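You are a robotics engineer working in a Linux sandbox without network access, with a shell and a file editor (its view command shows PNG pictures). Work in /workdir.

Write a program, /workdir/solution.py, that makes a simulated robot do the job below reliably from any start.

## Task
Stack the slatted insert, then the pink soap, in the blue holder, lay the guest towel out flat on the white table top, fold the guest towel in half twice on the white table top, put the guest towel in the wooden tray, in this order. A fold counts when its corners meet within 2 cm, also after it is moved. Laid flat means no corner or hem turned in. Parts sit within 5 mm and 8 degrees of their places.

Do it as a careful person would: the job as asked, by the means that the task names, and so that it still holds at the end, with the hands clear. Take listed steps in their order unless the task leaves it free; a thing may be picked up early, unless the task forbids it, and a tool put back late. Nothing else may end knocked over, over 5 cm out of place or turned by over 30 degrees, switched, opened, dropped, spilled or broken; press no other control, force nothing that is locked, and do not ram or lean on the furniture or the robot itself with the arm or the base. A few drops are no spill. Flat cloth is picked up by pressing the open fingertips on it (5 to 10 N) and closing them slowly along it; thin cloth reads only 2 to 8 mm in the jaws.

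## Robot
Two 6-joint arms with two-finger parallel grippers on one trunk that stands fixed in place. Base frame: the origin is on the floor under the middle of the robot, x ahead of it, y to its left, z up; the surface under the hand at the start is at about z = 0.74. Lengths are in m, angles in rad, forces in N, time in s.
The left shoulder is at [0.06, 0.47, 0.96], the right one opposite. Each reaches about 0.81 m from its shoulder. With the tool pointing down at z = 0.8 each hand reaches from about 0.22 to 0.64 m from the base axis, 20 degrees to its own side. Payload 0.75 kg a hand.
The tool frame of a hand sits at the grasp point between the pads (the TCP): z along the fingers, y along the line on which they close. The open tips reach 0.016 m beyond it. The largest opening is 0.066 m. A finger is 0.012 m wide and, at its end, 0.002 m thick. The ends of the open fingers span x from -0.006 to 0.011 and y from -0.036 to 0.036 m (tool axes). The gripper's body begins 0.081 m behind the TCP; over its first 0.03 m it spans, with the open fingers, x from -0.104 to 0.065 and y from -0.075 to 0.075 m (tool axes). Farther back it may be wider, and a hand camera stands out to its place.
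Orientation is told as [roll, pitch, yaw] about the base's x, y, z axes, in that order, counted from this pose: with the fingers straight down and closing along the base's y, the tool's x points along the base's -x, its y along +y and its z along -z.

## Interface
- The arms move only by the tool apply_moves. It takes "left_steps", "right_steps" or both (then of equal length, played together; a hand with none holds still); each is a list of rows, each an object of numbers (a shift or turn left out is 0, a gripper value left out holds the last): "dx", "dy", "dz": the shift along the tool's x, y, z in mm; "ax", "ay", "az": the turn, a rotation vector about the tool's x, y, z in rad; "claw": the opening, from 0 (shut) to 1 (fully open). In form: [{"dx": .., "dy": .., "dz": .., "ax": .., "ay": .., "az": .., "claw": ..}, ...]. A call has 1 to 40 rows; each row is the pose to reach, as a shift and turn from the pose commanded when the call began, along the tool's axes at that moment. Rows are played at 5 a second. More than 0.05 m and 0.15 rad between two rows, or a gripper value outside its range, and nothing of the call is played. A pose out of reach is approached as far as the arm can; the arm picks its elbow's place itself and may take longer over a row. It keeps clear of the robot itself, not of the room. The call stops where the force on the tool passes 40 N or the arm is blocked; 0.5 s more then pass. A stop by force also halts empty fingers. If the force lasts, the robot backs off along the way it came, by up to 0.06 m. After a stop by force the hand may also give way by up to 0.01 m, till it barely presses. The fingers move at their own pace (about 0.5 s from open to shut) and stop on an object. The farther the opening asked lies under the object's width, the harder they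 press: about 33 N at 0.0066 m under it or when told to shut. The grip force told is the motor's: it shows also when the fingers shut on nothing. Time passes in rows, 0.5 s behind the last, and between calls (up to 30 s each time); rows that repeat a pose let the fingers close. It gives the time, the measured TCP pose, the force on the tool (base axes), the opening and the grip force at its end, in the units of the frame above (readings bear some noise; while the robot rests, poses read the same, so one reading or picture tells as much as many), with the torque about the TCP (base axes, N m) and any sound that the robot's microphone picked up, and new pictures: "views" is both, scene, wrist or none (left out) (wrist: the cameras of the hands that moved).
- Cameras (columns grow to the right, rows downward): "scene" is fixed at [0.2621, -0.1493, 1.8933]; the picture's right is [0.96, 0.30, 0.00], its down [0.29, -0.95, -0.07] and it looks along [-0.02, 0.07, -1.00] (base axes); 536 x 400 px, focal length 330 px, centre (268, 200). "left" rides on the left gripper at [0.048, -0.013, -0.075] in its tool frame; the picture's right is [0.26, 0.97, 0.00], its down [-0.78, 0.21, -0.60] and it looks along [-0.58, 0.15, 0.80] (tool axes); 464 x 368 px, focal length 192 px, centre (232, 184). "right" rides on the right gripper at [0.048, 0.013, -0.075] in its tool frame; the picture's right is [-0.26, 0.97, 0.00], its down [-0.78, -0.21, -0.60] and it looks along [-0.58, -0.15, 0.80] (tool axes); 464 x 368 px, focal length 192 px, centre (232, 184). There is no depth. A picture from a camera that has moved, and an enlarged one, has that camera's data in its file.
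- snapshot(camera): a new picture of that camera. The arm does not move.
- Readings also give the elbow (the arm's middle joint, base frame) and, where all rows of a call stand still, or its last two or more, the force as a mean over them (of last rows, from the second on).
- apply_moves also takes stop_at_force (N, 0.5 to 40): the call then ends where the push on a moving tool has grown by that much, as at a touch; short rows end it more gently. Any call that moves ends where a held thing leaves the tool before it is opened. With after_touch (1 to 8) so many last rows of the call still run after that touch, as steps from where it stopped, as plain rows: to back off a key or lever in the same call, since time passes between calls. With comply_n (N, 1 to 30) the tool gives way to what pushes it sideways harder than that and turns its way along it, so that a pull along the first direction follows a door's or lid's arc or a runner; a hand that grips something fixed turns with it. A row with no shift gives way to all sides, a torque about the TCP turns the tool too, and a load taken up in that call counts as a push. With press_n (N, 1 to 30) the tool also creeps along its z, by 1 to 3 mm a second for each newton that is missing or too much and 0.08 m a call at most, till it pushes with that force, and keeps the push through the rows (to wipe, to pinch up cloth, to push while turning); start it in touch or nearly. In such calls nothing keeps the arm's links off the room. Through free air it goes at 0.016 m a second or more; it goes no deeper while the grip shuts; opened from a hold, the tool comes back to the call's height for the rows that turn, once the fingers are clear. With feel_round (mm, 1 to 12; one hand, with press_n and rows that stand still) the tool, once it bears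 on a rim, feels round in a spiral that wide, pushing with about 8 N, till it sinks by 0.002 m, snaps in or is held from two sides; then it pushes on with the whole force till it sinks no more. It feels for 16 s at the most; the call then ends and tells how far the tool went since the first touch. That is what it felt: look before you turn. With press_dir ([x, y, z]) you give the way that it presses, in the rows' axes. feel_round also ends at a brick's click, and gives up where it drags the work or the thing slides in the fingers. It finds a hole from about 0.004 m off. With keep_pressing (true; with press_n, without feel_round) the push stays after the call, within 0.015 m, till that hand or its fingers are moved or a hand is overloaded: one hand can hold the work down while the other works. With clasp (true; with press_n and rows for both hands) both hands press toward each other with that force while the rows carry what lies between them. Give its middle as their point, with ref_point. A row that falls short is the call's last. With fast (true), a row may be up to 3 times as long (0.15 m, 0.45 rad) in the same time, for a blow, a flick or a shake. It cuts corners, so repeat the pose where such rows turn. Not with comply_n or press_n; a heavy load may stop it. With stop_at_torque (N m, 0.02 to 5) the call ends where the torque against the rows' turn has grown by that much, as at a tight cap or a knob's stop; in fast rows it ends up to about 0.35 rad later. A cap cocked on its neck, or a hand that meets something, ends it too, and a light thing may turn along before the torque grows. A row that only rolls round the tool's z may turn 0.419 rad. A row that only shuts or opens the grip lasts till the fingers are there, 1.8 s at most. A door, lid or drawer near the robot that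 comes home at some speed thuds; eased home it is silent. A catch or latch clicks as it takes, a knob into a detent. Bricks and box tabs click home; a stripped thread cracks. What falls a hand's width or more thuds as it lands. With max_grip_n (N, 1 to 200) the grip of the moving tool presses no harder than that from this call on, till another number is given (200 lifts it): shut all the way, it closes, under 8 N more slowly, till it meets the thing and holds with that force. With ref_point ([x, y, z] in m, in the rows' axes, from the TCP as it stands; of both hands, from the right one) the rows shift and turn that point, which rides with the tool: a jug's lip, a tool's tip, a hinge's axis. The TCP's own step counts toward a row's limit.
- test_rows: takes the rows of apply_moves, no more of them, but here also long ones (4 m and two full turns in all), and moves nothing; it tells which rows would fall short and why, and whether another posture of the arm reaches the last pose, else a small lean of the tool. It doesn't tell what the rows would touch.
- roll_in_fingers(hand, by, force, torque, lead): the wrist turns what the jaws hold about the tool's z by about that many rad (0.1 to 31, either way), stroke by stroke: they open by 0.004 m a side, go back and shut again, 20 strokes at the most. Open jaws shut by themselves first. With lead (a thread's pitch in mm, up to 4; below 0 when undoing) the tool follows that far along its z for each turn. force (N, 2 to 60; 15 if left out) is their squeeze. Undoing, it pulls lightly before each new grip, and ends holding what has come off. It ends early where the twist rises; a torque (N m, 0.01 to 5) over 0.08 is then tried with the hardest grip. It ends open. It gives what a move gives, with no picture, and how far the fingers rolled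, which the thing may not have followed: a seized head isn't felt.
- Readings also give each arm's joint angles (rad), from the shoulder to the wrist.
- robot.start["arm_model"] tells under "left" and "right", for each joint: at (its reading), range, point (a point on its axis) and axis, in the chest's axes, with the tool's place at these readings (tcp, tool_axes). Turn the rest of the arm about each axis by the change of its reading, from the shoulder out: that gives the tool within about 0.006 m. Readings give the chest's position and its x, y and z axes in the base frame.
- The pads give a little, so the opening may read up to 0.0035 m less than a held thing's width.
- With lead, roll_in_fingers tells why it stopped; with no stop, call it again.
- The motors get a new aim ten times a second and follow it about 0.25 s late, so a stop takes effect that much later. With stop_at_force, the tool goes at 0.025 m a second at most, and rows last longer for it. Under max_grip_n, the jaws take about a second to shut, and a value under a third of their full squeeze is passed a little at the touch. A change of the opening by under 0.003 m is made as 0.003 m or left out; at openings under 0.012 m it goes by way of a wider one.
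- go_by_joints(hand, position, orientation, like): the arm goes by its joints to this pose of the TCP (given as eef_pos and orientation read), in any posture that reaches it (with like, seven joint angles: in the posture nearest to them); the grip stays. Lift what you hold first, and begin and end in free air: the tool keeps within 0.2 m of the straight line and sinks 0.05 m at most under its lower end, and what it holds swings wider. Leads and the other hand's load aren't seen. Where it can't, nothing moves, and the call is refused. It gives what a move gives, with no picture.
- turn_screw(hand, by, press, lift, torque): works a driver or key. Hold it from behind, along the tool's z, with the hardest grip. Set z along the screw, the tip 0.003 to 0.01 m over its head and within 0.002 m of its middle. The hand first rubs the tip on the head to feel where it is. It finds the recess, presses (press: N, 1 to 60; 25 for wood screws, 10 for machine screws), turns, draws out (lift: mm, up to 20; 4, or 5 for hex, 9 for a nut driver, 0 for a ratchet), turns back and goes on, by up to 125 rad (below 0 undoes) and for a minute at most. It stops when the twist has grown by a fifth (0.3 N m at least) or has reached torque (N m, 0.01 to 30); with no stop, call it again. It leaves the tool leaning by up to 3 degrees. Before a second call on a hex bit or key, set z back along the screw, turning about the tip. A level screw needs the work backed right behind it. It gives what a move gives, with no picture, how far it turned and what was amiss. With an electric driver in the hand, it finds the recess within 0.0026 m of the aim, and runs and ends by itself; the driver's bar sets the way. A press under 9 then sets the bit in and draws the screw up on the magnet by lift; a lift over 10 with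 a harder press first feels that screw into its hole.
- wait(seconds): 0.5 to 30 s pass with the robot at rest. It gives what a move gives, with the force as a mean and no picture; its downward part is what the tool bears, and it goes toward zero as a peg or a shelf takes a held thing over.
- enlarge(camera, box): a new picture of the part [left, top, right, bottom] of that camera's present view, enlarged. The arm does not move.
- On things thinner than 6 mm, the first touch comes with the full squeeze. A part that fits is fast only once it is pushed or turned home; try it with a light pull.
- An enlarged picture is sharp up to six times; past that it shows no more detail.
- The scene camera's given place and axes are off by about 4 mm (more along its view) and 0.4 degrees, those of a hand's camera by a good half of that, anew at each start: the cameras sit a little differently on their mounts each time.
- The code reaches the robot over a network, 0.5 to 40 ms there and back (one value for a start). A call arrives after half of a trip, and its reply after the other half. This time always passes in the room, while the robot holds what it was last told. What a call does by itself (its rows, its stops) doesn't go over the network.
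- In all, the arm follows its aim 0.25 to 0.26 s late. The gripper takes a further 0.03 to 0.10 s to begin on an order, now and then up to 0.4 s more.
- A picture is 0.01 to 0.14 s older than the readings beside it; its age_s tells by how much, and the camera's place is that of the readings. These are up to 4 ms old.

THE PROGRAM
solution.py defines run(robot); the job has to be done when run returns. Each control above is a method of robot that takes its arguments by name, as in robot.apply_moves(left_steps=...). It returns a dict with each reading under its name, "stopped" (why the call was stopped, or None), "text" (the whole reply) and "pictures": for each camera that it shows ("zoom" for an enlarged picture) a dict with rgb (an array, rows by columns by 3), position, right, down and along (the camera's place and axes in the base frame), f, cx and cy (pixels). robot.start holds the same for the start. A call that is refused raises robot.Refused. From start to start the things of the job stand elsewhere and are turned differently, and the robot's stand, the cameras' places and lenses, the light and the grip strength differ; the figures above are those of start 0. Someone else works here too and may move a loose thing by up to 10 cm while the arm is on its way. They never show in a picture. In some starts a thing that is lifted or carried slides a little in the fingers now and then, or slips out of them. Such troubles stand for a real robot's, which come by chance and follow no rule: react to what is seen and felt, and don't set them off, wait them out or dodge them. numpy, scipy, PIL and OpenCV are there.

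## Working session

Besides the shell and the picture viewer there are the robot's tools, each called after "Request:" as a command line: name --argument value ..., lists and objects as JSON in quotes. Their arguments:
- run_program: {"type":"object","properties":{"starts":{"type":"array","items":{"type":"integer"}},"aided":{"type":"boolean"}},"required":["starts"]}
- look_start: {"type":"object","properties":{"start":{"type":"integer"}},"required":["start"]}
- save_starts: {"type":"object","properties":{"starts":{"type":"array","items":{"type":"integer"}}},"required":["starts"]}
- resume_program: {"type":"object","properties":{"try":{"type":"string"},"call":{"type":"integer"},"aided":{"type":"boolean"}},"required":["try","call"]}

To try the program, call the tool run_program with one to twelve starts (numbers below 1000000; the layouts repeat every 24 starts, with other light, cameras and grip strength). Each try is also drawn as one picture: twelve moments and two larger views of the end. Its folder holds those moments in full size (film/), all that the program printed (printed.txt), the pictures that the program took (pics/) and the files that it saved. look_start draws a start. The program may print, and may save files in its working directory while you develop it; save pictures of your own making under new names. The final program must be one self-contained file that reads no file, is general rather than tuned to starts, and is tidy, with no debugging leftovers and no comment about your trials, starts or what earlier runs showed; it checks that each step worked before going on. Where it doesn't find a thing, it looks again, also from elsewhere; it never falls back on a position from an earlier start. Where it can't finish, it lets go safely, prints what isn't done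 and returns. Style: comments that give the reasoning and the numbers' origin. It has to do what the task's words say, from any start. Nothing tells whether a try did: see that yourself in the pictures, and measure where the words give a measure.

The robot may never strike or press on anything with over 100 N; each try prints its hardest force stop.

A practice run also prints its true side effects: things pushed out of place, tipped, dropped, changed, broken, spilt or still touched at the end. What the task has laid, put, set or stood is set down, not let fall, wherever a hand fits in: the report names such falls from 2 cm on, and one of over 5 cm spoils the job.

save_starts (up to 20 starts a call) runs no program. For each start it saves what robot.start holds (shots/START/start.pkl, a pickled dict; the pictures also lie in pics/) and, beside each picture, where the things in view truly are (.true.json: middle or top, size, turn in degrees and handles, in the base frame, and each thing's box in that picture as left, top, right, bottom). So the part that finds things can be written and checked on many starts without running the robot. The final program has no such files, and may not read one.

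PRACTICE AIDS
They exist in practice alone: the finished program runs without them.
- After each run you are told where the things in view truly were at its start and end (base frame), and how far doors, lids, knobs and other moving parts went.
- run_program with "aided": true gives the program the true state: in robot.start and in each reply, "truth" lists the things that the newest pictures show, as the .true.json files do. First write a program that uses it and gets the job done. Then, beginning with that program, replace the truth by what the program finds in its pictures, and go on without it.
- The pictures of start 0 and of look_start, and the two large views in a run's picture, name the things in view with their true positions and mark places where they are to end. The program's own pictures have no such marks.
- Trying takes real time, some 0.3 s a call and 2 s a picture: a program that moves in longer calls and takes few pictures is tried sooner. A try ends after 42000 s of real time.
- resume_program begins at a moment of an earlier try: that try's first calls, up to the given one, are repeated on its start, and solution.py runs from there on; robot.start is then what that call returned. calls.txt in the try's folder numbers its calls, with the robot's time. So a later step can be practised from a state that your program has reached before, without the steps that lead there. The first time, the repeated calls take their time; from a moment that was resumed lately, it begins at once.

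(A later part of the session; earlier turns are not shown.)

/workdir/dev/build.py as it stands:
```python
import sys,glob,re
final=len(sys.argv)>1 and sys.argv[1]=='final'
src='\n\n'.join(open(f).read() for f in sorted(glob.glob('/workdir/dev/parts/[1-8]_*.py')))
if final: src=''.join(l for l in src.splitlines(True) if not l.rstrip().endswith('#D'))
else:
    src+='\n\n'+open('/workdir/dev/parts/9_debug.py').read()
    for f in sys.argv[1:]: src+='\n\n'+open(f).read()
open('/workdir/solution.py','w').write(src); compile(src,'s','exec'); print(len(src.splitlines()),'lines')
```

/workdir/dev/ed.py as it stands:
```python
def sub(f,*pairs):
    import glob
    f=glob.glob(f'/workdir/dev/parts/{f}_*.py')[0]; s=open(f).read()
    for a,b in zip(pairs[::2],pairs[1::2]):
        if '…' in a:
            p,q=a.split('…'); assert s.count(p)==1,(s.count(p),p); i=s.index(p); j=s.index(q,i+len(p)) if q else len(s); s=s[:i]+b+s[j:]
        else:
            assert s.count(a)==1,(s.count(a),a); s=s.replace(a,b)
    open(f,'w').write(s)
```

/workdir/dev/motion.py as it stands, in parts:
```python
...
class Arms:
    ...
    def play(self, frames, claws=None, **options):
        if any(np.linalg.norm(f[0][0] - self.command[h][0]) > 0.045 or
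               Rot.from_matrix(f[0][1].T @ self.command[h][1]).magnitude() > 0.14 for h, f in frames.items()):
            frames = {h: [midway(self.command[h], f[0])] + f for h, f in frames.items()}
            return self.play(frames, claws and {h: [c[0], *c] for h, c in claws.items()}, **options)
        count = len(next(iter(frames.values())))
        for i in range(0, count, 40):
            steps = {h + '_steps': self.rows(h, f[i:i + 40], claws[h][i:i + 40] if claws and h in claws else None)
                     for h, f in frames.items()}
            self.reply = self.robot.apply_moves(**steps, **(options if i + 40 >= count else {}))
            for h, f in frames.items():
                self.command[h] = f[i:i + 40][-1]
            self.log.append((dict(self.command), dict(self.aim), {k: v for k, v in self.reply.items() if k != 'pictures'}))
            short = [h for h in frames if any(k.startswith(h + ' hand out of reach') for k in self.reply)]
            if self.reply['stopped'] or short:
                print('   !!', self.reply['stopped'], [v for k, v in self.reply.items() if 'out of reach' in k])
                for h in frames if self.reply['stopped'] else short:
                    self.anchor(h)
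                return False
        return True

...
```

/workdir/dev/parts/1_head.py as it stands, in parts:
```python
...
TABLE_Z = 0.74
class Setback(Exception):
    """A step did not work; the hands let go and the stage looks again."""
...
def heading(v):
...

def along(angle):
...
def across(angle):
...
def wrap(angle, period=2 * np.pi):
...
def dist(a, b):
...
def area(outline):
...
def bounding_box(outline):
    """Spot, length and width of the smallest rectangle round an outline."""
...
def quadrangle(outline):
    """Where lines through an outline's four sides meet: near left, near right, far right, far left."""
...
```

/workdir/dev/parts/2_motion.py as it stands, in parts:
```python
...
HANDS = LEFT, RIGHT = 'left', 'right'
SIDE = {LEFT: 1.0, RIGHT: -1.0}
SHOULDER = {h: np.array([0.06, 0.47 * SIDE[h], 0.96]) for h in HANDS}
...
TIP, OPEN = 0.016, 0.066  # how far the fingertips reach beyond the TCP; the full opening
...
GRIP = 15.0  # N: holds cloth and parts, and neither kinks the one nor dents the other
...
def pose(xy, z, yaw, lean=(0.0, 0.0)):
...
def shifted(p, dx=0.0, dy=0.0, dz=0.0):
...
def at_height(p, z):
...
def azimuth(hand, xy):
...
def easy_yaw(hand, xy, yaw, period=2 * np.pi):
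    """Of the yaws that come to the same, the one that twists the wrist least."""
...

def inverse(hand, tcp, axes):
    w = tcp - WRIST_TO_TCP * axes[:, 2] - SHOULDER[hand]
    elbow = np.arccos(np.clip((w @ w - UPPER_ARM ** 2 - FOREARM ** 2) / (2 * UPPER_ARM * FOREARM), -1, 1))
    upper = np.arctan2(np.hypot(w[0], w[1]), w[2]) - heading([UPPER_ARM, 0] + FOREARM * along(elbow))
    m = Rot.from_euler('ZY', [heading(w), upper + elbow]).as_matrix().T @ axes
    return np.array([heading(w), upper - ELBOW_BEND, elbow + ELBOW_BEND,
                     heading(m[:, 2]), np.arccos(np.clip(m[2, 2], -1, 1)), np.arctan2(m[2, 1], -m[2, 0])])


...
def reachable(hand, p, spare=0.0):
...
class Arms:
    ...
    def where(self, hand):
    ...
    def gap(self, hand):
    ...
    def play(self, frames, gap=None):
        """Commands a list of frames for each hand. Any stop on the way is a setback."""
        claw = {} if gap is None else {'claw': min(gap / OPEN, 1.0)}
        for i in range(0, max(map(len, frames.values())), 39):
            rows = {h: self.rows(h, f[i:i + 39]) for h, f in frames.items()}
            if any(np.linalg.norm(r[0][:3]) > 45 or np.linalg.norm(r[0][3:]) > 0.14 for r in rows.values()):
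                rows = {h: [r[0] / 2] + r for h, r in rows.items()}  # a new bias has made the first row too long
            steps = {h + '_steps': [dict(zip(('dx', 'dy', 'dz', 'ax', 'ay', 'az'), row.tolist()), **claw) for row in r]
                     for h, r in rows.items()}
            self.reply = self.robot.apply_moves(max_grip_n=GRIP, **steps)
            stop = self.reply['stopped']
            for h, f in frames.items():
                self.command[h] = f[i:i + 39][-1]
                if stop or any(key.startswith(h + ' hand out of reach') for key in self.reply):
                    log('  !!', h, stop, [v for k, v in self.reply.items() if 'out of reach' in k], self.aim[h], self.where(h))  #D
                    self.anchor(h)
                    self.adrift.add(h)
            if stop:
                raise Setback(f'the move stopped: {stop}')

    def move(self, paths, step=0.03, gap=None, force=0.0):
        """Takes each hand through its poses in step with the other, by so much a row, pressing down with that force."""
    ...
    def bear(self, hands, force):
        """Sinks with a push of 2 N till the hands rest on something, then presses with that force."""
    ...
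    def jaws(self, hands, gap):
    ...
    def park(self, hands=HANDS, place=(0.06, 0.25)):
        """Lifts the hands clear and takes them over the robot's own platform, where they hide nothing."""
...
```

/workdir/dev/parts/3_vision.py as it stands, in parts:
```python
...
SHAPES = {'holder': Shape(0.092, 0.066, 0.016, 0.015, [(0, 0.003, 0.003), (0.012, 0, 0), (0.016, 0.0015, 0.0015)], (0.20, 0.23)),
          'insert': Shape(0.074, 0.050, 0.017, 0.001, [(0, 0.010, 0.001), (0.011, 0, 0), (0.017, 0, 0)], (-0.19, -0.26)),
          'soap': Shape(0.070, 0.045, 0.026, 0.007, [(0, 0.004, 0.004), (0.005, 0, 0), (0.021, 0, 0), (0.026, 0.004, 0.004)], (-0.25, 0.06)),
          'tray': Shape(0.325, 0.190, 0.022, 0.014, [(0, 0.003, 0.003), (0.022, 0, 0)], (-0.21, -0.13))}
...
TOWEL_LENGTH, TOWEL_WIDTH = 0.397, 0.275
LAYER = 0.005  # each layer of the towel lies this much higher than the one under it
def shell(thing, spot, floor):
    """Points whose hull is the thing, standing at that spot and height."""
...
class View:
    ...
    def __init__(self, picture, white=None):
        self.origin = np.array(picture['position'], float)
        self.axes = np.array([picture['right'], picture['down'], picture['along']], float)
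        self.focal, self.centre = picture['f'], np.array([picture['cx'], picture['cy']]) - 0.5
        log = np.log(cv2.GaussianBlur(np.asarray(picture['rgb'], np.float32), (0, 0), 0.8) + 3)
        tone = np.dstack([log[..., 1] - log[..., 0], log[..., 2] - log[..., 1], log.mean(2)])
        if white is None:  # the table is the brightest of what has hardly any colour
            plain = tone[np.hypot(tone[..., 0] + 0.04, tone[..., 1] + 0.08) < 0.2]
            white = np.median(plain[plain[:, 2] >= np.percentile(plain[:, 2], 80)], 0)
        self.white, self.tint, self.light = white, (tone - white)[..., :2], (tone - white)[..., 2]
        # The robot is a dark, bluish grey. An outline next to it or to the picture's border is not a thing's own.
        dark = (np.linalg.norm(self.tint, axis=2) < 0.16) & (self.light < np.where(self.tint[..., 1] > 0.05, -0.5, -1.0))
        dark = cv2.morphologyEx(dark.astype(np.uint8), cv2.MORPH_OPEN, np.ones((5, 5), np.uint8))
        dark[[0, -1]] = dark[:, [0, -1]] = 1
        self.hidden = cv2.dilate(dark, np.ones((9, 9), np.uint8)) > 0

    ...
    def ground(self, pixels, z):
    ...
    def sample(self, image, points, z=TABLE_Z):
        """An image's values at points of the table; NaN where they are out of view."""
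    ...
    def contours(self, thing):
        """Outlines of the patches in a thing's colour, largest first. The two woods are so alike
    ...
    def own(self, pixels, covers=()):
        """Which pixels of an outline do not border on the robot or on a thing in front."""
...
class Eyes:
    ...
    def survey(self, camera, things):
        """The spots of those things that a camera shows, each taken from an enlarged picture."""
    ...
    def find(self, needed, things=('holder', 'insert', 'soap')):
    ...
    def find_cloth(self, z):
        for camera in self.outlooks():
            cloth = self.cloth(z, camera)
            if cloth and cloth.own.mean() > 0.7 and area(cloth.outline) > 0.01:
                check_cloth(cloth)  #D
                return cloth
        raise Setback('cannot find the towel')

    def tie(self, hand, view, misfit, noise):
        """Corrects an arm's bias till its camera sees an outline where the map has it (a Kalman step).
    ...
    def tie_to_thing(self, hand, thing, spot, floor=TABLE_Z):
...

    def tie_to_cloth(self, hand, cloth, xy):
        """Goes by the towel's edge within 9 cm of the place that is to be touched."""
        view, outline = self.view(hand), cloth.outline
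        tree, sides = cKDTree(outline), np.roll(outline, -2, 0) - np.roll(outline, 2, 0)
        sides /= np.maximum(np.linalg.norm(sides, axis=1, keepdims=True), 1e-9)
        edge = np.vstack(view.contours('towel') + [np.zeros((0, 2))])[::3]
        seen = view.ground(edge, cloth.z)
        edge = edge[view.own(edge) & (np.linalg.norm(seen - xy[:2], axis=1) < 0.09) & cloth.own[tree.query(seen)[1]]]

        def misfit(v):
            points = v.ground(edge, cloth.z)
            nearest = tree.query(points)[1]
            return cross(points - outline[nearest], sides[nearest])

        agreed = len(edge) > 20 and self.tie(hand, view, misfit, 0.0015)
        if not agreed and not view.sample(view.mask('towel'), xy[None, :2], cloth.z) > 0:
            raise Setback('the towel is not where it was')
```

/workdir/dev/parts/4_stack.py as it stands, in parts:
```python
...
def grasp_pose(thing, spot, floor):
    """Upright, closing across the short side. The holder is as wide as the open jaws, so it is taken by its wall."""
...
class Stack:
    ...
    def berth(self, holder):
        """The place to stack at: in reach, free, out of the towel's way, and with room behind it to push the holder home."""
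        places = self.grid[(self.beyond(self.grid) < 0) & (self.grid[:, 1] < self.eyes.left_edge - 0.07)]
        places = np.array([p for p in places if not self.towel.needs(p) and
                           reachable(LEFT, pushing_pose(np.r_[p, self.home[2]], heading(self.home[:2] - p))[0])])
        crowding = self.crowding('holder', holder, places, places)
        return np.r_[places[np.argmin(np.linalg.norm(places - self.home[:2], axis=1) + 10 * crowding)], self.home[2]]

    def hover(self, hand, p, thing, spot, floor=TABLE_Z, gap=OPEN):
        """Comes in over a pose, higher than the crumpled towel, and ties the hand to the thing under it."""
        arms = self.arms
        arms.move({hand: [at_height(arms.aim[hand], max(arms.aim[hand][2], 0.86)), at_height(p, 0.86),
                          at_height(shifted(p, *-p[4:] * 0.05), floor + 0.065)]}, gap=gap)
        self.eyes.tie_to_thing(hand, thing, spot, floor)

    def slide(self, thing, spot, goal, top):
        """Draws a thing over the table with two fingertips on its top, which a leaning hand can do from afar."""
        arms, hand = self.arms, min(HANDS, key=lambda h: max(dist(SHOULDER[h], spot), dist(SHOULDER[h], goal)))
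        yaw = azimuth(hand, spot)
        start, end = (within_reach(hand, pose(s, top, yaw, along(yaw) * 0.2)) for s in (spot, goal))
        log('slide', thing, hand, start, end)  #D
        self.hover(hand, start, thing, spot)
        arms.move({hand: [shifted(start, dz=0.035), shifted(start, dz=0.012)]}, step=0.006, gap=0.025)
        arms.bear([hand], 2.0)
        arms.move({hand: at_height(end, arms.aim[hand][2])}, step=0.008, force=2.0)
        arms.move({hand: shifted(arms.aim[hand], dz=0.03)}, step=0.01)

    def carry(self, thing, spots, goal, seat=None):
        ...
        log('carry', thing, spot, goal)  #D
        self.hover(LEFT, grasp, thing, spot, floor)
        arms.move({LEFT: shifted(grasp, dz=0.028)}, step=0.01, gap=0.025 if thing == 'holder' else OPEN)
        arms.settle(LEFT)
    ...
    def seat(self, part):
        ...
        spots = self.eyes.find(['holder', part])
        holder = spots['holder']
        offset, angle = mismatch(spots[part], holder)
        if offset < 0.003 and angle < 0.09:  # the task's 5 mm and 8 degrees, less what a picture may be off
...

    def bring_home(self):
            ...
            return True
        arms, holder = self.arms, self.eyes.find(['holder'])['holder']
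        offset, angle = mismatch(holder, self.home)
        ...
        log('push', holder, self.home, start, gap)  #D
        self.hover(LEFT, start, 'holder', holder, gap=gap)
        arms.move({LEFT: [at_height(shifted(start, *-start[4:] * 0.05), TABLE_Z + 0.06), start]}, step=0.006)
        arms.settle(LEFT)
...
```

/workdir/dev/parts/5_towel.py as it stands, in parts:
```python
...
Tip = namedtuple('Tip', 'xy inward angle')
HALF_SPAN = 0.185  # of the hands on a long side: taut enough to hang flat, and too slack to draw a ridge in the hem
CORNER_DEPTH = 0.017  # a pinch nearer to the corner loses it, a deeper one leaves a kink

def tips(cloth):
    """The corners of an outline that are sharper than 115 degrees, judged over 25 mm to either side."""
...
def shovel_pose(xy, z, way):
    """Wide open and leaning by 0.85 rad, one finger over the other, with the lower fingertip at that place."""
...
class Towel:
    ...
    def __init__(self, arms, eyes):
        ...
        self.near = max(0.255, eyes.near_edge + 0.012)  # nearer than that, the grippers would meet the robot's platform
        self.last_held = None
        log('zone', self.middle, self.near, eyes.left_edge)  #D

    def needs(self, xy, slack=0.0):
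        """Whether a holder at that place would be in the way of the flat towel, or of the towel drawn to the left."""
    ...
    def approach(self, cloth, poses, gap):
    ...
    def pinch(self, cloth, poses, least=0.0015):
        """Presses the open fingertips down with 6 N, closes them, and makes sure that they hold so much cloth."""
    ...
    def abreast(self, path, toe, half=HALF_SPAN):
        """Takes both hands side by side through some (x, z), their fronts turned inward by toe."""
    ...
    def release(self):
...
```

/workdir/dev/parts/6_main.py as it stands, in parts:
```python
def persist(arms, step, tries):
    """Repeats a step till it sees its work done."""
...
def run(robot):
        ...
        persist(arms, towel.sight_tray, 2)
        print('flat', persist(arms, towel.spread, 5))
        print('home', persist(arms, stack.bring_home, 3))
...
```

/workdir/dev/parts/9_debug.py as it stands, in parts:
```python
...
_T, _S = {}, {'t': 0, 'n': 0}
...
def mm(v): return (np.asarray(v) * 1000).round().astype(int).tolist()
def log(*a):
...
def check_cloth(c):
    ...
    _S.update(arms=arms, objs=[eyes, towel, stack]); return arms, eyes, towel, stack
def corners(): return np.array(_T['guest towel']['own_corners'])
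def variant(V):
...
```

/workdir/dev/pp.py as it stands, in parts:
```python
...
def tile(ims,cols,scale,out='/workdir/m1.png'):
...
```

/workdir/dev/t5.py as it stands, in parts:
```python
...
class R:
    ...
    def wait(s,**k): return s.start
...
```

```bash
cd /workdir/dev && python3 - <<'E'
from ed import sub
sub(2,"    def rows(self, hand…            stop = self.reply","""    def row(self, hand, goal, gap):
        shift, turn = step_between(self.command[hand], goal)
        row = dict(zip(('dx', 'dy', 'dz', 'ax', 'ay', 'az'), np.r_[shift * 1000, turn].tolist()))
        return row if gap is None else {**row, 'claw': gap / OPEN}

    def play(self, frames, gap=None):
        \"\"\"Commands a list of frames for each hand, halving steps that are too long for a row. Any stop is a setback.\"\"\"
        frames, k = {h: [self.command[h]] + f for h, f in frames.items()}, 1
        while k < max(map(len, frames.values())):
            steps = {h: step_between(f[k - 1], f[k]) for h, f in frames.items()}
            if all(np.linalg.norm(shift) < 0.048 and np.linalg.norm(turn) < 0.14 for shift, turn in steps.values()):
                k += 1
                continue
            for h, f in frames.items():
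                f.insert(k, ((f[k - 1][0] + f[k][0]) / 2, f[k - 1][1] @ Rot.from_rotvec(steps[h][1] / 2).as_matrix()))
        for i in range(1, k, 40):
            rows = {h + '_steps': [self.row(h, goal, gap) for goal in f[i:i + 40]] for h, f in frames.items()}
            self.reply = self.robot.apply_moves(max_grip_n=GRIP, **rows)
""","f[i:i + 39][-1]","f[i:i + 40][-1]",
"def inverse(hand","""def step_between(a, b):
    \"\"\"Shift and turn from one frame to another, in the first one's axes.\"\"\"
    return (b[0] - a[0]) @ a[1], Rot.from_matrix(a[1].T @ b[1]).as_rotvec()


def inverse(hand""")
sub(3,"0.05, -0.5, -1.0)","0.05, -0.7, -1.0)",
"cloth.own.mean() > 0.7","cloth.own.mean() > 0.6",
"    def tie_to_cloth(","""    def hover(self, hand, p, thing, spot, floor=TABLE_Z, height=0.065):
        \"\"\"Comes in over a pose, higher than the crumpled towel, and ties the open hand to the thing under it.\"\"\"
        aim, over = self.arms.aim[hand], at_height(shifted(p, *-p[4:] * 0.05), floor + height)
        self.arms.move({hand: [at_height(aim, max(aim[2], 0.86)), at_height(over, max(over[2], 0.86)), over]}, gap=OPEN)
        self.tie_to_thing(hand, thing, spot, floor)

    def tie_to_cloth(""")
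sub(4,"    def hover(…    def slide(","",
"self.hover(hand, start, thing, spot)","self.eyes.hover(hand, start, thing, spot)",
"self.hover(LEFT, grasp,","self.eyes.hover(LEFT, grasp,",
"        self.hover(LEFT, start, 'holder', holder, gap=gap)\n        arms.move({LEFT: [at_height(shifted(start, *-start[4:] * 0.05), TABLE_Z + 0.06), start]}, step=0.006)",
"        self.eyes.hover(LEFT, pose(holder, 0, start[3]), 'holder', holder, height=0.11)\n        arms.move({LEFT: shifted(start, *-start[4:] * 0.08, 0.08)}, gap=gap)\n        arms.move({LEFT: start}, step=0.008)",
"not self.towel.needs(p) and","not self.towel.needs(np.r_[p, self.home[2]]) and",
"        holder = spots['holder']\n","        holder = self.towel.stack = spots['holder']\n",
"arms, holder = self.arms, self.eyes.find(['holder'])['holder']","arms = self.arms\n        holder = self.towel.stack = self.eyes.find(['holder'])['holder']")
sub(5,"CORNER_DEPTH = 0.017","CORNER_DEPTH = 0.015",
"def hem_between(…def pinching_pose",'''def hem_contrast(cloth, a, b):
    """How clearly an edge shows along the middle of the way from a to about b, where it shows least."""
    share, normal = np.linspace(0.3, 0.7, 30)[:, None], across(heading(b - a))
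    bows, skews = (g.reshape(-1, 1, 1) for g in np.meshgrid(np.linspace(-0.012, 0.012, 9), np.linspace(-0.03, 0.03, 21)))
    lines = a + share * (b - a) + (4 * share * (1 - share) * bows + share * skews) * normal
    light = [cloth.view.sample(cloth.view.light, lines + normal * side, cloth.z) for side in (-0.003, 0, 0.003)]
    return np.nan_to_num(np.ptp(np.reshape(light, (3, -1, 6, 5)).mean(3), axis=0)).min(1).max()


def lies_flat(cloth):
    """Whether the outline is the whole rectangle: full in area, with no side short and no corner missing."""
    corners = quadrangle(cloth.outline)
    sides = np.linalg.norm(np.roll(corners, -1, 0) - corners, axis=1)
    missing = cKDTree(cloth.outline).query(corners)[0]
    log('  sides', mm(sides), mm(missing))  #D
    return (area(cloth.outline) > 0.96 * TOWEL_LENGTH * TOWEL_WIDTH and missing.max() < 0.010 and
            np.all(sides > np.tile([TOWEL_LENGTH, TOWEL_WIDTH], 2) - 0.012))


def lies_folded(cloth, folds):
    """Whether the outline has the size of so many clean folds. Corners that miss each other add
    half of the miss to the size across the crease, and all of it to the size along the crease."""
    _, length, width = bounding_box(cloth.outline)
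    least, most = {1: ((0.385, 0.125), (0.416, 0.150)), 2: ((0.180, 0.125), (0.210, 0.158))}[folds]
    return least[0] < length < most[0] and least[1] < width < most[1] and area(cloth.outline) > 0.85 * length * width


''',
"def pinching_pose(…def shovel_pose","",
"        self.last_held = None\n","        self.stack = None  # where the holder stands\n        self.last_held = None\n        self.folds = 0\n",
"    def needs(self…    def approach",'''    def needs(self, holder, slack=0.0):
        """Whether a holder at that spot would be in the way of the fingers round the flat towel, or of the towel drawn to the left."""
        x, y, _ = shell('holder', holder, 0).min(0) + slack
        return x < (self.near + 0.33 if y < self.middle + 0.26 else 0.52)

    def sight_tray(self):
        """Ties the right hand to the map by the tray, from two sides, as cloth is too vague for a first tie."""
        self.tray = self.eyes.find(['tray'], ['tray'])['tray']
        near_end = self.tray[:2] - along(wrap(self.tray[2], np.pi)) * 0.09
        for yaw in (0.0, 1.6):
            self.eyes.hover(RIGHT, pose(near_end, 0, yaw), 'tray', self.tray, height=0.13)
        return True

    def pinching_pose(self, hand, tip):
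        """Front towards the cloth, closing across the corner; None if that can't be done. Both fingertips must stay on the
        table, so for more reach the hand may only lean forward, turning away from its shoulder where that is not enough."""
        xy = tip.xy + along(tip.inward) * CORNER_DEPTH
        out = azimuth(hand, xy)
        if xy[0] < 0.24 or dist(xy, self.stack) < 0.09:
            return None
        for twist in np.linspace(np.clip(wrap(tip.inward - out), -2.7, 2.7), 0, 20):
            for lean in np.arange(0, 0.7, 0.05):
                p = pose(xy, TABLE_Z, out + twist, along(out + twist) * lean)
                if reachable(hand, shifted(p, *-self.arms.bias[hand][6:])):
                    return p if abs(wrap(p[3] - tip.inward)) < 0.8 else None
        return None

''',
"    def release(self):…",'''    def release(self, hands=HANDS):
        arms, hands = self.arms, sorted(self.arms.holding & set(hands))
        self.last_held = np.mean([arms.aim[h][:2] for h in hands], 0)
        arms.move({h: at_height(arms.aim[h], min(arms.aim[h][2], 0.775)) for h in hands}, step=0.01)
        arms.jaws(hands, 0.04)
        arms.move({h: shifted(arms.aim[h], dz=0.04) for h in hands}, step=0.01)

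    def join_in(self, hand, choose):
        """While one hand holds on, the other pinches the tip that choose finds in a new picture. False if there is none."""
        for _ in range(3):
            self.arms.park([hand])
            cloth = self.eyes.cloth(TABLE_Z + LAYER)
            check_cloth(cloth)  #D
            tip = cloth and choose(cloth)
            p = tip and self.pinching_pose(hand, tip)
            if p is None:
                break
            with suppress(Setback):
                self.pinch(cloth, {hand: p})
                return True
            self.arms.jaws([hand], OPEN)
        return False

    def take_diagonal(self, cloth):
        """Hangs the towel from a tip and draws it along the table. What trails last is a true corner, and if it lies
        a diagonal away (0.48, less the pinch and some slack), so is the held tip: then the right hand takes it too."""
        arms, middle = self.arms, cloth.outline.mean(0)
        away_from = middle if self.last_held is None else self.last_held
        found = sorted(tips(cloth), key=lambda tip: -dist(tip.xy, away_from))
        choices = ((h, self.pinching_pose(h, tip)) for h in HANDS for tip in found + [Tip(middle, azimuth(h, middle), 0)])
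        hand, p = next(((h, p) for h, p in choices if p is not None), (None, None))
        if hand is None:
            raise Setback('the towel is out of reach')
        self.last_held = p[:2]
        self.pinch(cloth, {hand: p})
        if hand == RIGHT:  # it can only bring the towel over to the left hand
            arms.move({RIGHT: [pose(p, 1.25, 1.2), pose([0.34, 0.0], 1.25, 1.2), pose([0.36, 0.16], 0.79, 1.2)]})
            return False
        path = [(0.34, 0.10, 1.25), (0.32, -0.11, 1.25), (0.32, -0.11, 1.22), (0.35, 0.12, 1.06), (0.39, 0.44, 0.80)]
        arms.move({LEFT: [pose((p[:2] + middle) / 2, 1.05, (p[3] - np.pi / 2) / 2)] + [pose(q, q[2], -np.pi / 2) for q in path]})

        def tail(drawn):
            tip = min(tips(drawn), key=lambda t: t.xy[1], default=None)
            log('  span', tip and (mm(dist(tip.xy, arms.aim[LEFT])), mm(tip.xy), mm(tip.angle)))  #D
            return tip if tip and dist(tip.xy, arms.aim[LEFT]) > 0.44 else None

        return self.join_in(RIGHT, tail)

    def top_peak(self, cloth, hands):
        """Of the two corners that show when the diagonal is laid out, the one on the upper flap, and the hand nearer to it.
        Its long hem shows all the way to the other hand; lifting the lower flap instead would drape the upper one over it."""
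        best = 0.065, None, None  # the weave alone gives up to 0.055
        for hand in hands:
            partner = self.arms.aim[OTHER[hand]][:2]
            for tip in tips(cloth):
                if abs(dist(tip.xy, partner) - TOWEL_LENGTH + 0.02) < 0.025 and abs(tip.xy[0] - partner[0]) > 0.13:
                    contrast = hem_contrast(cloth, tip.xy, partner)
                    log('  peak', hand, mm(tip.xy), mm(dist(tip.xy, partner)), mm(tip.angle), contrast, self.pinching_pose(hand, tip) is not None)  #D
                    if contrast > best[0] and tip.angle < 1.9:
                        best = contrast, hand, tip
        return best[1:]

    def take_long_side(self):
        """Goes from a hold on the diagonal to one on a long side. The lays start with a nearly level stretch
        that brushes the hanging corners back; laying the other way brings the other flap to the top."""
        inward = [(0.45, 1.08), (0.56, 1.06), (0.56, 0.97), (0.51, 0.915), (0.39, 0.895), (0.265, 0.775)]
        outward = [(0.33, 1.08), (0.26, 1.06), (0.26, 0.97), (0.30, 0.915), (0.39, 0.90), (0.52, 0.775)]
        for path in (inward, outward) * 2:
            self.abreast([(x + self.near - 0.255, z) for x, z in path], np.pi / 2, half=0.222)
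            cloth = self.eyes.cloth(TABLE_Z + LAYER)
            check_cloth(cloth)  #D
            hand, tip = self.top_peak(cloth, HANDS) if cloth else (None, None)
            if tip and self.pinching_pose(hand, tip) is not None:
                self.release([hand])
                return self.join_in(hand, lambda laid: self.top_peak(laid, [hand])[1])
        return False

    def lay_out(self, inward):
        """Hangs the towel from the long side that the hands hold, and draws it onto the table behind them."""
        path = [(0.18, 0.95), (0.29, 1.04), (0.29, 1.04), (0.29, 0.99), (0.16, 0.94), (0.02, 0.77), (0.01, 0.752)]
        if inward:
            self.abreast([(self.near + x, z) for x, z in path], np.pi / 4)
        else:
            self.abreast([(self.near + 0.28 - x, z) for x, z in path], 3 * np.pi / 4)

    def side_to_lay_from(self, cloth):
        """For a towel that is nearly open: pinching poses for a long side with two clean corners, and whether it is the near
        one. What was just held is the likelier to be curled, so the other is preferred, unless its hem is tucked under."""
        choices, middle = [], cloth.outline.mean(0)
        full_width = bounding_box(cloth.outline)[2] > TOWEL_WIDTH - 0.008
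        for a, b in combinations(sorted(tips(cloth), key=lambda tip: -tip.xy[1]), 2):
            centre = (a.xy + b.xy) / 2
            if abs(dist(a.xy, b.xy) - TOWEL_LENGTH + 0.008) < 0.018 and dist(centre, middle) > 0.08 and a.xy[1] - b.xy[1] > 0.25:
                poses = {LEFT: self.pinching_pose(LEFT, a), RIGHT: self.pinching_pose(RIGHT, b)}
                log('  pair', mm(a.xy), mm(b.xy), mm(dist(a.xy, b.xy)), a.angle, b.angle, [p is not None for p in poses.values()])  #D
                if all(p is not None for p in poses.values()):
                    fresh = self.last_held is None or dist(centre, self.last_held) > 0.1
                    choices.append((fresh == full_width, poses, centre[0] < middle[0]))
        return max(choices, key=lambda choice: choice[0], default=(0, None, None))[1:]

    def spread(self, cloth):
        poses, near = self.side_to_lay_from(cloth) if area(cloth.outline) > 0.72 * TOWEL_LENGTH * TOWEL_WIDTH else (None, None)
        if poses:
            self.pinch(cloth, poses)
            self.lay_out(inward=near)
        elif self.take_diagonal(cloth) and self.take_long_side():
            self.lay_out(inward=True)
        self.release()

    def far_corners(self, cloth):
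        _, _, right, left = quadrangle(cloth.outline)
        back = heading(right - left) - np.pi / 2
        poses = {h: self.pinching_pose(h, Tip(xy, back + SIDE[h] * np.pi / 4, 0)) for h, xy in zip(HANDS, (left, right))}
        return poses if all(p is not None for p in poses.values()) else None

    def corner_ahead(self, hand):
        """The corner of the lower layer, which a hand's camera sees just beyond the corner that the hand holds."""
        view, aim = self.eyes.view(hand), self.arms.aim[hand]
        edge = np.vstack(view.contours('towel') + [np.zeros((0, 2))])
        seen = view.ground(edge, TABLE_Z + LAYER) - aim[:2]
        seen = seen[(seen[:, 0] > 0.005) & (np.linalg.norm(seen, axis=1) < 0.15)]
        if len(seen) < 20:
            raise Setback('the lower layer does not show')
        return aim[:2] + seen[np.argmax(seen @ [1, SIDE[hand]])]

    def fold_lengthwise(self, cloth, poses):
        """Lifts the far side, lays the lower half down as it hangs, and doubles back over it. A side that is
        simply turned over rolls its hem and springs out by 4 cm; this way the hem stays flat."""
        arms, toe = self.arms, 1.9
        self.pinch(cloth, poses)
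        self.abreast([(0.48, 0.82), (0.42, 1.03), (0.50, 1.03)], toe)
        arms.robot.wait(seconds=1)  # till it hangs still
        self.abreast([(0.50, 1.01), (0.38, 0.95), (0.335, 0.89), (0.345, 0.85), (0.38, 0.825), (0.41, 0.81)], toe)
        lower = {h: self.corner_ahead(h) for h in HANDS}
        log('  lower', mm(list(lower.values())), mm(corners()))  #D
        # The held corners stick out 10 mm. The second fold will draw the upper layer 7 mm to the left, so it is laid to the right.
        middle = (lower[LEFT][1] + lower[RIGHT][1]) / 2 - 0.007
        arms.move({h: [pose([lower[h][0] - 0.008, middle + HALF_SPAN * SIDE[h]], z, -toe * SIDE[h]) for z in (0.785, 0.756)]
                   for h in HANDS}, step=0.01)
        self.release()

    def fold_across(self, cloth):
        """Pinches both layers at the middle of the strip's left end, draws the strip to where the left hand
        reaches its other end too, and turns it over like a page, the hand pitching along with the cloth."""
        arms = self.arms
        near_left, near_right, far_right, far_left = quadrangle(cloth.outline)
        left, right = (near_left + far_left) / 2, (near_right + far_right) / 2
        way = heading(right - left)

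        def on_strip(end, ahead, z, pitch):  # 6 mm to the free side, which is the flatter one
            return pose(end + along(way) * ahead + across(way) * 0.006, z, way, along(way) * pitch)

        self.pinch(cloth, {LEFT: on_strip(left, 0.012, TABLE_Z + 0.006, 0.8)}, least=0.007)
        way, right = -np.pi / 2, np.array([0.39, 0.11])
        arms.move({LEFT: [on_strip(left, -0.03, 0.78, 0.7), on_strip(right, -0.34, 0.86, 0.4)]})
        drawn = self.eyes.cloth(cloth.z)
        check_cloth(drawn)  #D
        if drawn is None:
            raise Setback('the strip does not show')
        near_left, near_right, far_right, far_left = quadrangle(drawn.outline[drawn.outline[:, 1] < drawn.outline[:, 1].min() + 0.12])
        right, way = (near_right + far_right) / 2, heading(far_right - near_right) - np.pi / 2
        log('  end', mm(right), way, arms.gap(LEFT))  #D
        # Let go 35 mm short, the pleat between the fingers springs open and the end lands on the other.
        arms.move({LEFT: [on_strip(right, *stage) for stage in
                          ((-0.30, 0.88, 0.3), (-0.20, 0.89, -0.2), (-0.12, 0.86, -0.5), (-0.035, 0.79, -0.65))]})
        arms.jaws([LEFT], OPEN)
        arms.move({LEFT: on_strip(right, 0.0, 0.84, -0.45)}, step=0.01)
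        arms.move({LEFT: on_strip(right, -0.03, 0.92, 0.0)})

    def shove(self, hand, cloth, goal):
        """Slides and turns the folded towel under 3 N from the open fingertips; its layers cling together and keep their places."""
        arms, spot = self.arms, bounding_box(cloth.outline)[0]
        turn = wrap(goal[2] - self.open_end(spot))
        yaw = azimuth(hand, spot) - turn / 2
        self.approach(cloth, {hand: pose(spot, TABLE_Z + 0.02, yaw)}, OPEN)
        arms.move({hand: pose(spot, TABLE_Z + 0.028, yaw)}, step=0.006)
        arms.bear([hand], 3.0)
        arms.move({hand: pose(goal, arms.aim[hand][2], yaw + turn)}, step=0.008, force=3.0)
        self.facing = goal[2]
        arms.move({hand: shifted(arms.aim[hand], dz=0.05)}, step=0.015)

    def open_end(self, spot):
        """The heading from the second crease to the end where the four corners lie."""
        return self.facing + wrap(spot[2] - self.facing, np.pi)

    def carry(self, cloth):
        """Clamps the creased long side, one finger under it, and draws the towel low over the tray's rim. Lifted clear
        it would sag and its layers slip; clamped 3 cm towards the open end, the lowest one does not lag behind."""
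        arms, (spot, _, width) = self.arms, bounding_box(cloth.outline)
        end = self.open_end(spot)
        way = end + np.pi / 2
        crease = spot[:2] - along(way) * width / 2 + along(end) * 0.03
        outside = shovel_pose(crease - along(way) * 0.02, TABLE_Z + 0.005, way)
        arms.move({RIGHT: pose(outside, 0.92, outside[3], outside[4:] / 2)})
        self.approach(cloth, {RIGHT: outside}, OPEN)
        arms.move({RIGHT: outside}, step=0.006)
        arms.bear([RIGHT], 0.5)
        arms.move({RIGHT: shifted(arms.aim[RIGHT], *along(way) * 0.04)}, step=0.006)
        arms.jaws([RIGHT], 0.0)
        log('  clamp', arms.gap(RIGHT), mm(arms.where(RIGHT) - outside))  #D
        if arms.gap(RIGHT) < 0.006:
            arms.jaws([RIGHT], OPEN)
            arms.move({RIGHT: outside}, step=0.006)
            raise Setback('the jaws did not take all four layers')
        self.tray = self.eyes.survey('scene', ['tray']).get('tray', self.tray)  # it may have been moved meanwhile
        axis = wrap(self.tray[2], np.pi)

        def over_tray(lengthwise, leftward, z, towards):
            xy = self.tray[:2] + along(axis) * lengthwise + across(axis) * leftward
            return pose(xy, z, towards - np.pi / 2, along(towards) * 0.85)

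        square = axis + np.pi / 2
        arms.move({RIGHT: [at_height(arms.aim[RIGHT], 0.815), over_tray(0.0, 0.16, 0.815, way), over_tray(0.03, 0.04, 0.815, square)]}, step=0.015)
        arms.move({RIGHT: [over_tray(0.03, -0.02, 0.805, square), over_tray(0.03, -0.05, 0.778, square)]}, step=0.01)
        arms.jaws([RIGHT], 0.035)
        arms.move({RIGHT: [over_tray(0.03, -0.08, 0.80, square), over_tray(0.03, -0.10, 0.88, square)]}, step=0.015)

    def step(self):
        """Takes the next step that the towel's look calls for. True once it is seen to lie folded in the tray."""
        cloth = self.eyes.find_cloth(TABLE_Z + LAYER * (1 + self.folds))
        flat = lies_flat(cloth)
        if self.folds and not lies_folded(cloth, self.folds):
            self.folds = 0
        if self.folds == 2:
            return self.stow(cloth)
        poses = flat and self.far_corners(cloth)
        if self.folds == 1:
            self.fold_across(cloth)
            self.folds, self.facing = 2, -np.pi / 2
        elif poses:
            self.fold_lengthwise(cloth, poses)
            self.folds = 1
        else:
            self.spread(cloth)
        return False

    def stow(self, cloth):
        self.tray = self.eyes.find(['tray'], ['tray'])['tray']
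        spot, axis = bounding_box(cloth.outline)[0], wrap(self.tray[2], np.pi)
        extent = abs((cloth.outline - self.tray[:2]) @ np.array([along(axis), across(axis)]).T).max(0)
        log('  extent', mm(extent), mm(wrap(spot[2] - axis, np.pi)))  #D
        if np.all(extent < np.array(SHAPES['tray'][:2]) / 2 - 0.006):  # inside its 6 mm walls
            return True
        start = np.r_[0.42, max(0.05, self.middle - 0.08), np.clip(axis / 2 + 0.1, -0.1, 0.3)]
        if abs((spot - self.tray)[:2] @ across(axis)) < 0.09:
            self.shove(RIGHT, cloth, np.r_[self.tray[:2], axis])
        elif abs(wrap(self.open_end(spot) - start[2])) > 0.3 or spot[1] > start[1] + 0.03:
            self.shove(LEFT if spot[1] > 0 else RIGHT, cloth, start)
        else:
            self.carry(cloth)
        return False
''')
sub(2,"SIDE = {LEFT: 1.0, RIGHT: -1.0}","SIDE, OTHER = {LEFT: 1.0, RIGHT: -1.0}, {LEFT: RIGHT, RIGHT: LEFT}")
sub(6,"print('flat', persist(arms, towel.spread, 5))","print('towel', persist(arms, towel.step, 10))")
sub(9,"def corners(): return np.array(_T['guest towel']['own_corners'])","def corners(): return np.array(_T['guest towel']['own_corners']) if 'guest towel' in _T else np.zeros(1)")
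E
python3 build.py
```

```text
1269 lines
```

Request:
run_program --starts '[6]' --aided true

```text
start 6: the program ran to its end; ended at 256 s after 194 calls; force stops 0; side effects: guest dish is still touched; picture: runs/098_start6/film.png
truly, at the start (base frame, m): soap holder middle [0.526, 0.171, 0.748], turned 62.0 degrees; slatted insert middle [0.624, 0.336, 0.748], turned 39.0 degrees; guest soap middle [0.545, -0.054, 0.753], turned -126.0 degrees; guest towel middle [0.297, 0.215, 0.758], its own corners [[0.284, 0.311, 0.743], [0.249, 0.185, 0.743], [0.359, 0.044, 0.743], [0.371, 0.322, 0.743]], 34% lying open; white table top top [0.52, -0.12, 0.74], turned -90.0 degrees; towel tray top [0.433, -0.378, 0.746], turned -89.0 degrees; wooden tray middle [0.433, -0.378, 0.751], turned -89.0 degrees
truly, at the end (base frame, m): soap holder middle [0.056, 0.252, 0.965], turned -68.0 degrees; slatted insert middle [0.055, 0.255, 0.971], turned -68.0 degrees; guest soap middle [0.545, -0.054, 0.753], turned -126.0 degrees; guest towel middle [0.297, 0.215, 0.758], its own corners [[0.284, 0.311, 0.743], [0.249, 0.185, 0.743], [0.359, 0.044, 0.743], [0.371, 0.322, 0.743]], 34% lying open; white table top top [0.52, -0.12, 0.74], turned -90.0 degrees; towel tray top [0.433, -0.378, 0.746], turned -89.0 degrees
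Setback: cannot find the holder and the insert
Setback: cannot find the holder and the insert
Setback: cannot find the holder and the insert
Setback: cannot find the holder and the insert
Setback: cannot find the holder and the insert
t256 insert [3, 0] z0.971 soap [577, 1012] z0.753
```

```bash
cd /workdir; head -34 runs/098_start6/log.txt | cut -c1-150 | tail -17;  python3 dev/pp.py 4 .6 098s6:50-84w
```

```text
60/74   sees holder [0, -1, 10] 0.67
60/74   tie l True [-1, 1, 0, -4, 9, 4] rest [0, 1] 67
64/78   held [2, 1, -3] 0.53
71/83   down [-2, -2, 4, -1, -5, -1] 0.049
76/96 survey scene s [554, -63, 941] 0.95 e[9, -9, -1]
79/100 survey scene s [554, -63, 940] 0.95 e[9, -9, -2]
83/106 survey left
89/112 survey left
93/118 survey right s [534, -39, 922] 0.82 e[-11, 15, -20]
97/124 survey right s [570, -16, 921] 0.51 e[25, 38, -21]
97/124 SETBACK cannot find the holder and the insert
100/128 survey scene s [554, -63, 940] 0.95 e[9, -9, -2]
103/131 survey scene s [554, -63, 941] 0.95 e[9, -9, -2]
107/137 survey left
113/144 survey left
117/150 survey right s [535, -39, 920] 0.82 e[-10, 15, -22]
121/156 survey right s [570, -16, 921] 0.48 e[25, 38, -21]
```

View /workdir/m1.png

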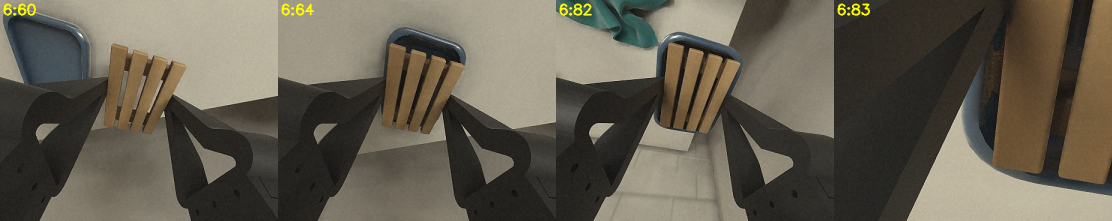

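```bash
cd /workdir/dev && python3 - <<'E'
from ed import sub
sub(4,"    wall = 0.031…def pushing_pose",'''    wall = 0.031 if thing == 'holder' else 0.0
    z = floor + (0.006 if thing == 'soap' else 0.008)
    return pose(spot[:2] + across(spot[2]) * wall, z if floor == TABLE_Z else max(z, OVER_RIM), easy_yaw(LEFT, spot, spot[2], np.pi))


''',
"def mismatch(","OVER_RIM = TABLE_Z + SHAPES['holder'].height + 0.002  # fingertips that open any lower wedge in the holder and lift it\n\n\ndef mismatch(",
"        place = at_height(grasp_pose(…        heap =","""        place = grasp_pose(thing, np.r_[goal[:2], spot[2] + turn], TABLE_Z)
        place[2] = taken_at - floor + (seat or TABLE_Z)
        if thing == 'holder':  # a part may go in end for end, but the holder keeps its heading
            place[3] = grasp[3] + turn
""",
"        arms.move({LEFT: shifted(place, dz=0.002)}…        arms.move({LEFT: shifted(arms.aim[LEFT], dz=0.04)}","""        arms.move({LEFT: at_height(place, max(place[2], OVER_RIM if seat else 0))}, step=0.004)
        log('  down', mm(arms.where(LEFT) - place), arms.gap(LEFT), arms.reply['left_contact_force'])  #D
        arms.jaws([LEFT], width + 0.014)
        if arms.gap(LEFT) < width + 0.011:  # the tips have met the holder's walls after all
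            log('  WEDGED', arms.gap(LEFT))  #D
            arms.jaws([LEFT], width + 0.002)
""")
E
python3 build.py
```

```text
1274 lines
```

Request:
run_program --starts '[6]' --aided true

```text
start 6: the program ran to its end; ended at 666 s after 441 calls; force stops 0; side effects: none; picture: runs/099_start6/film.png
truly, at the start (base frame, m): soap holder middle [0.526, 0.171, 0.748], turned 62.0 degrees; slatted insert middle [0.624, 0.336, 0.748], turned 39.0 degrees; guest soap middle [0.545, -0.054, 0.753], turned -126.0 degrees; guest towel middle [0.297, 0.215, 0.758], its own corners [[0.284, 0.311, 0.743], [0.249, 0.185, 0.743], [0.359, 0.044, 0.743], [0.371, 0.322, 0.743]], 34% lying open; white table top top [0.52, -0.12, 0.74], turned -90.0 degrees; towel tray top [0.433, -0.378, 0.746], turned -89.0 degrees; wooden tray middle [0.433, -0.378, 0.751], turned -89.0 degrees
truly, at the end (base frame, m): soap holder middle [0.525, 0.183, 0.748], turned 31.0 degrees; slatted insert middle [0.525, 0.183, 0.754], turned 31.0 degrees; guest soap middle [0.526, 0.184, 0.776], turned 31.0 degrees; guest towel middle [0.382, 0.005, 0.744], its own corners [[0.252, -0.194, 0.743], [0.25, 0.203, 0.743], [0.49, 0.132, 0.744], [0.525, -0.184, 0.743]], 96% lying open; white table top top [0.52, -0.12, 0.74], turned -90.0 degrees; towel tray top [0.433, -0.378, 0.746], turned -89.0 degrees
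t248 insert [0, 0] z0.754 soap [1, 0] z0.776
towel False
home False
t666 insert [0, 0] z0.754 soap [1, 0] z0.776
```

```bash
cd /workdir; cat > dev/lg.sh <<'E'
#!/bin/bash
# lg.sh run [exclude] : towel part of a log
sed -n '/sees tray/,$p' /workdir/runs/$1/log.txt | grep -v -E "${2:-tie . True|sees|sides|pinch \(|survey scene t}" | sed -E 's/, /,/g; s/\],\[/ /g; s/  +/ /g' | cut -c1-${3:-170}
E
chmod +x dev/lg.sh; dev/lg.sh 099*
```

```text
206/259 cloth 0.334 [302,195,1412] [291,197] TRUE 0.34 [[284,311,743 249,185,743 359,44,743 371,322,743]]
215/276 gaps [38]
219/291 cloth 0.365 [366,214,1513] [450,132] TRUE 0.38 [[356,-5,745 373,344,743 382,460,803 306,227,748]]
219/291 span (452,[364,-12],1727)
228/306 gaps [19]
231/314 cloth 0.508 [365,18,-1539] [399,214] TRUE 0.58 [[259,-223,782 462,106,743 258,249,780 460,-66,743]]
231/314 peak left [469,100] 381 1756 0.301 True
231/314 peak right [466,-75] 358 1767 0.015 True
237/320 cloth 0.535 [362,39,-1519] [437,218] TRUE 0.6 [[259,-222,781 462,106,743 238,258,751 457,-67,743]]
237/320 peak left [468,98] 379 1790 0.297 True
246/335 gaps [42]
254/351 cloth 0.964 [368,12,1536] [398,286] TRUE 0.97 [[212,-168,751 224,210,745 495,215,743 477,-182,743]]
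254/351 pair [504,205] [483,-191] 396 1.68 1.709 [True,True]
254/351 pair [234,204] [219,-175] 380 1.604 1.399 [True,False]
264/366 gaps [34,23]
271/380 cloth 0.972 [396,-2,-1528] [399,282] TRUE 0.98 [[266,-198,743 250,199,744 520,203,743 537,-180,743]]
271/380 pair [529,193] [545,-187] 380 1.53 1.56 [True,True]
271/380 pair [260,192] [275,-206] 399 1.632 1.601 [True,True]
282/394 gaps [19,30]
289/407 cloth 0.989 [397,2,-1567] [400,283] TRUE 0.99 [[249,-184,743 247,200,743 523,210,743 525,-188,743]]
289/407 pair [532,201] [533,-195] 396 1.66 1.667 [True,True]
289/407 pair [257,192] [258,-194] 386 1.637 1.372 [True,True]
299/422 gaps [34,23]
306/437 cloth 0.982 [390,0,-1550] [399,282] TRUE 0.98 [[252,-194,743 248,204,743 518,201,743 527,-184,743]]
306/437 pair [257,196] [260,-201] 397 1.605 1.636 [True,True]
306/437 pair [526,192] [534,-193] 385 1.585 1.531 [True,True]
317/452 gaps [23,27]
324/465 cloth 0.985 [400,3,-1557] [401,283] TRUE 1.0 [[253,-186,743 247,200,743 522,212,743 527,-187,743]]
324/465 pair [531,203] [535,-196] 399 1.646 1.617 [True,True]
324/465 pair [257,192] [261,-194] 386 1.553 1.416 [True,True]
334/480 gaps [34,23]
341/494 cloth 0.984 [391,0,-1552] [399,281] TRUE 0.98 [[252,-193,743 248,205,743 518,204,745 526,-184,743]]
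341/494 pair [258,197] [260,-201] 398 1.624 1.607 [True,True]
341/494 pair [528,195] [533,-193] 387 1.465 1.579 [True,True]
351/508 gaps [23,23]
358/521 cloth 0.987 [401,3,-1560] [400,284] TRUE 0.99 [[253,-183,743 248,202,743 523,212,743 528,-187,743]]
358/521 pair [532,203] [536,-195] 398 1.646 1.639 [True,True]
358/521 pair [257,194] [261,-190] 384 1.51 1.492 [True,True]
368/536 gaps [34,23]
375/551 cloth 0.986 [392,0,-1555] [400,282] TRUE 0.99 [[254,-193,743 248,205,743 521,203,743 527,-184,743]]
375/551 pair [258,197] [262,-201] 398 1.625 1.617 [True,True]
375/551 pair [529,193] [535,-191] 384 1.622 1.598 [True,True]
385/565 gaps [19,27]
392/578 cloth 0.991 [401,-5,-1569] [401,283] TRUE 0.99 [[252,-191,743 250,197,743 526,203,743 526,-196,743]]
392/578 pair [535,194] [533,-204] 398 1.642 1.64 [True,True]
392/578 pair [259,189] [261,-198] 387 1.462 1.556 [True,True]
402/593 gaps [30,23]
409/607 survey scene h [576,422,1095] 0.68 e[10,-5,-5] s [576,421,1104] 0.91 e[10,-5,5]
409/607 push [0.576 0.422 1.095] [0.536 0.164 1.078] [ 0.585 0.481 0.748 -1.676 -0.037 -0.348] 0.044
422/635 survey scene h [531,186,653] 0.51 e[9,-6,-10] s [532,185,663] 0.94 e[10,-7,0]
422/635 push [0.531 0.186 0.653] [0.536 0.164 1.078] [ 0.52 0.238 0.748 -0.979 0.195 -0.29 ] 0.047
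434/653 survey scene h [534,180,584] 0.51 e[10,-7,-9] s [535,181,595] 0.94 e[10,-6,1]
434/653 push [0.534 0.18 0.584] [0.536 0.164 1.078] [ 0.528 0.234 0.748 -1.077 0.166 -0.308] 0.048
```

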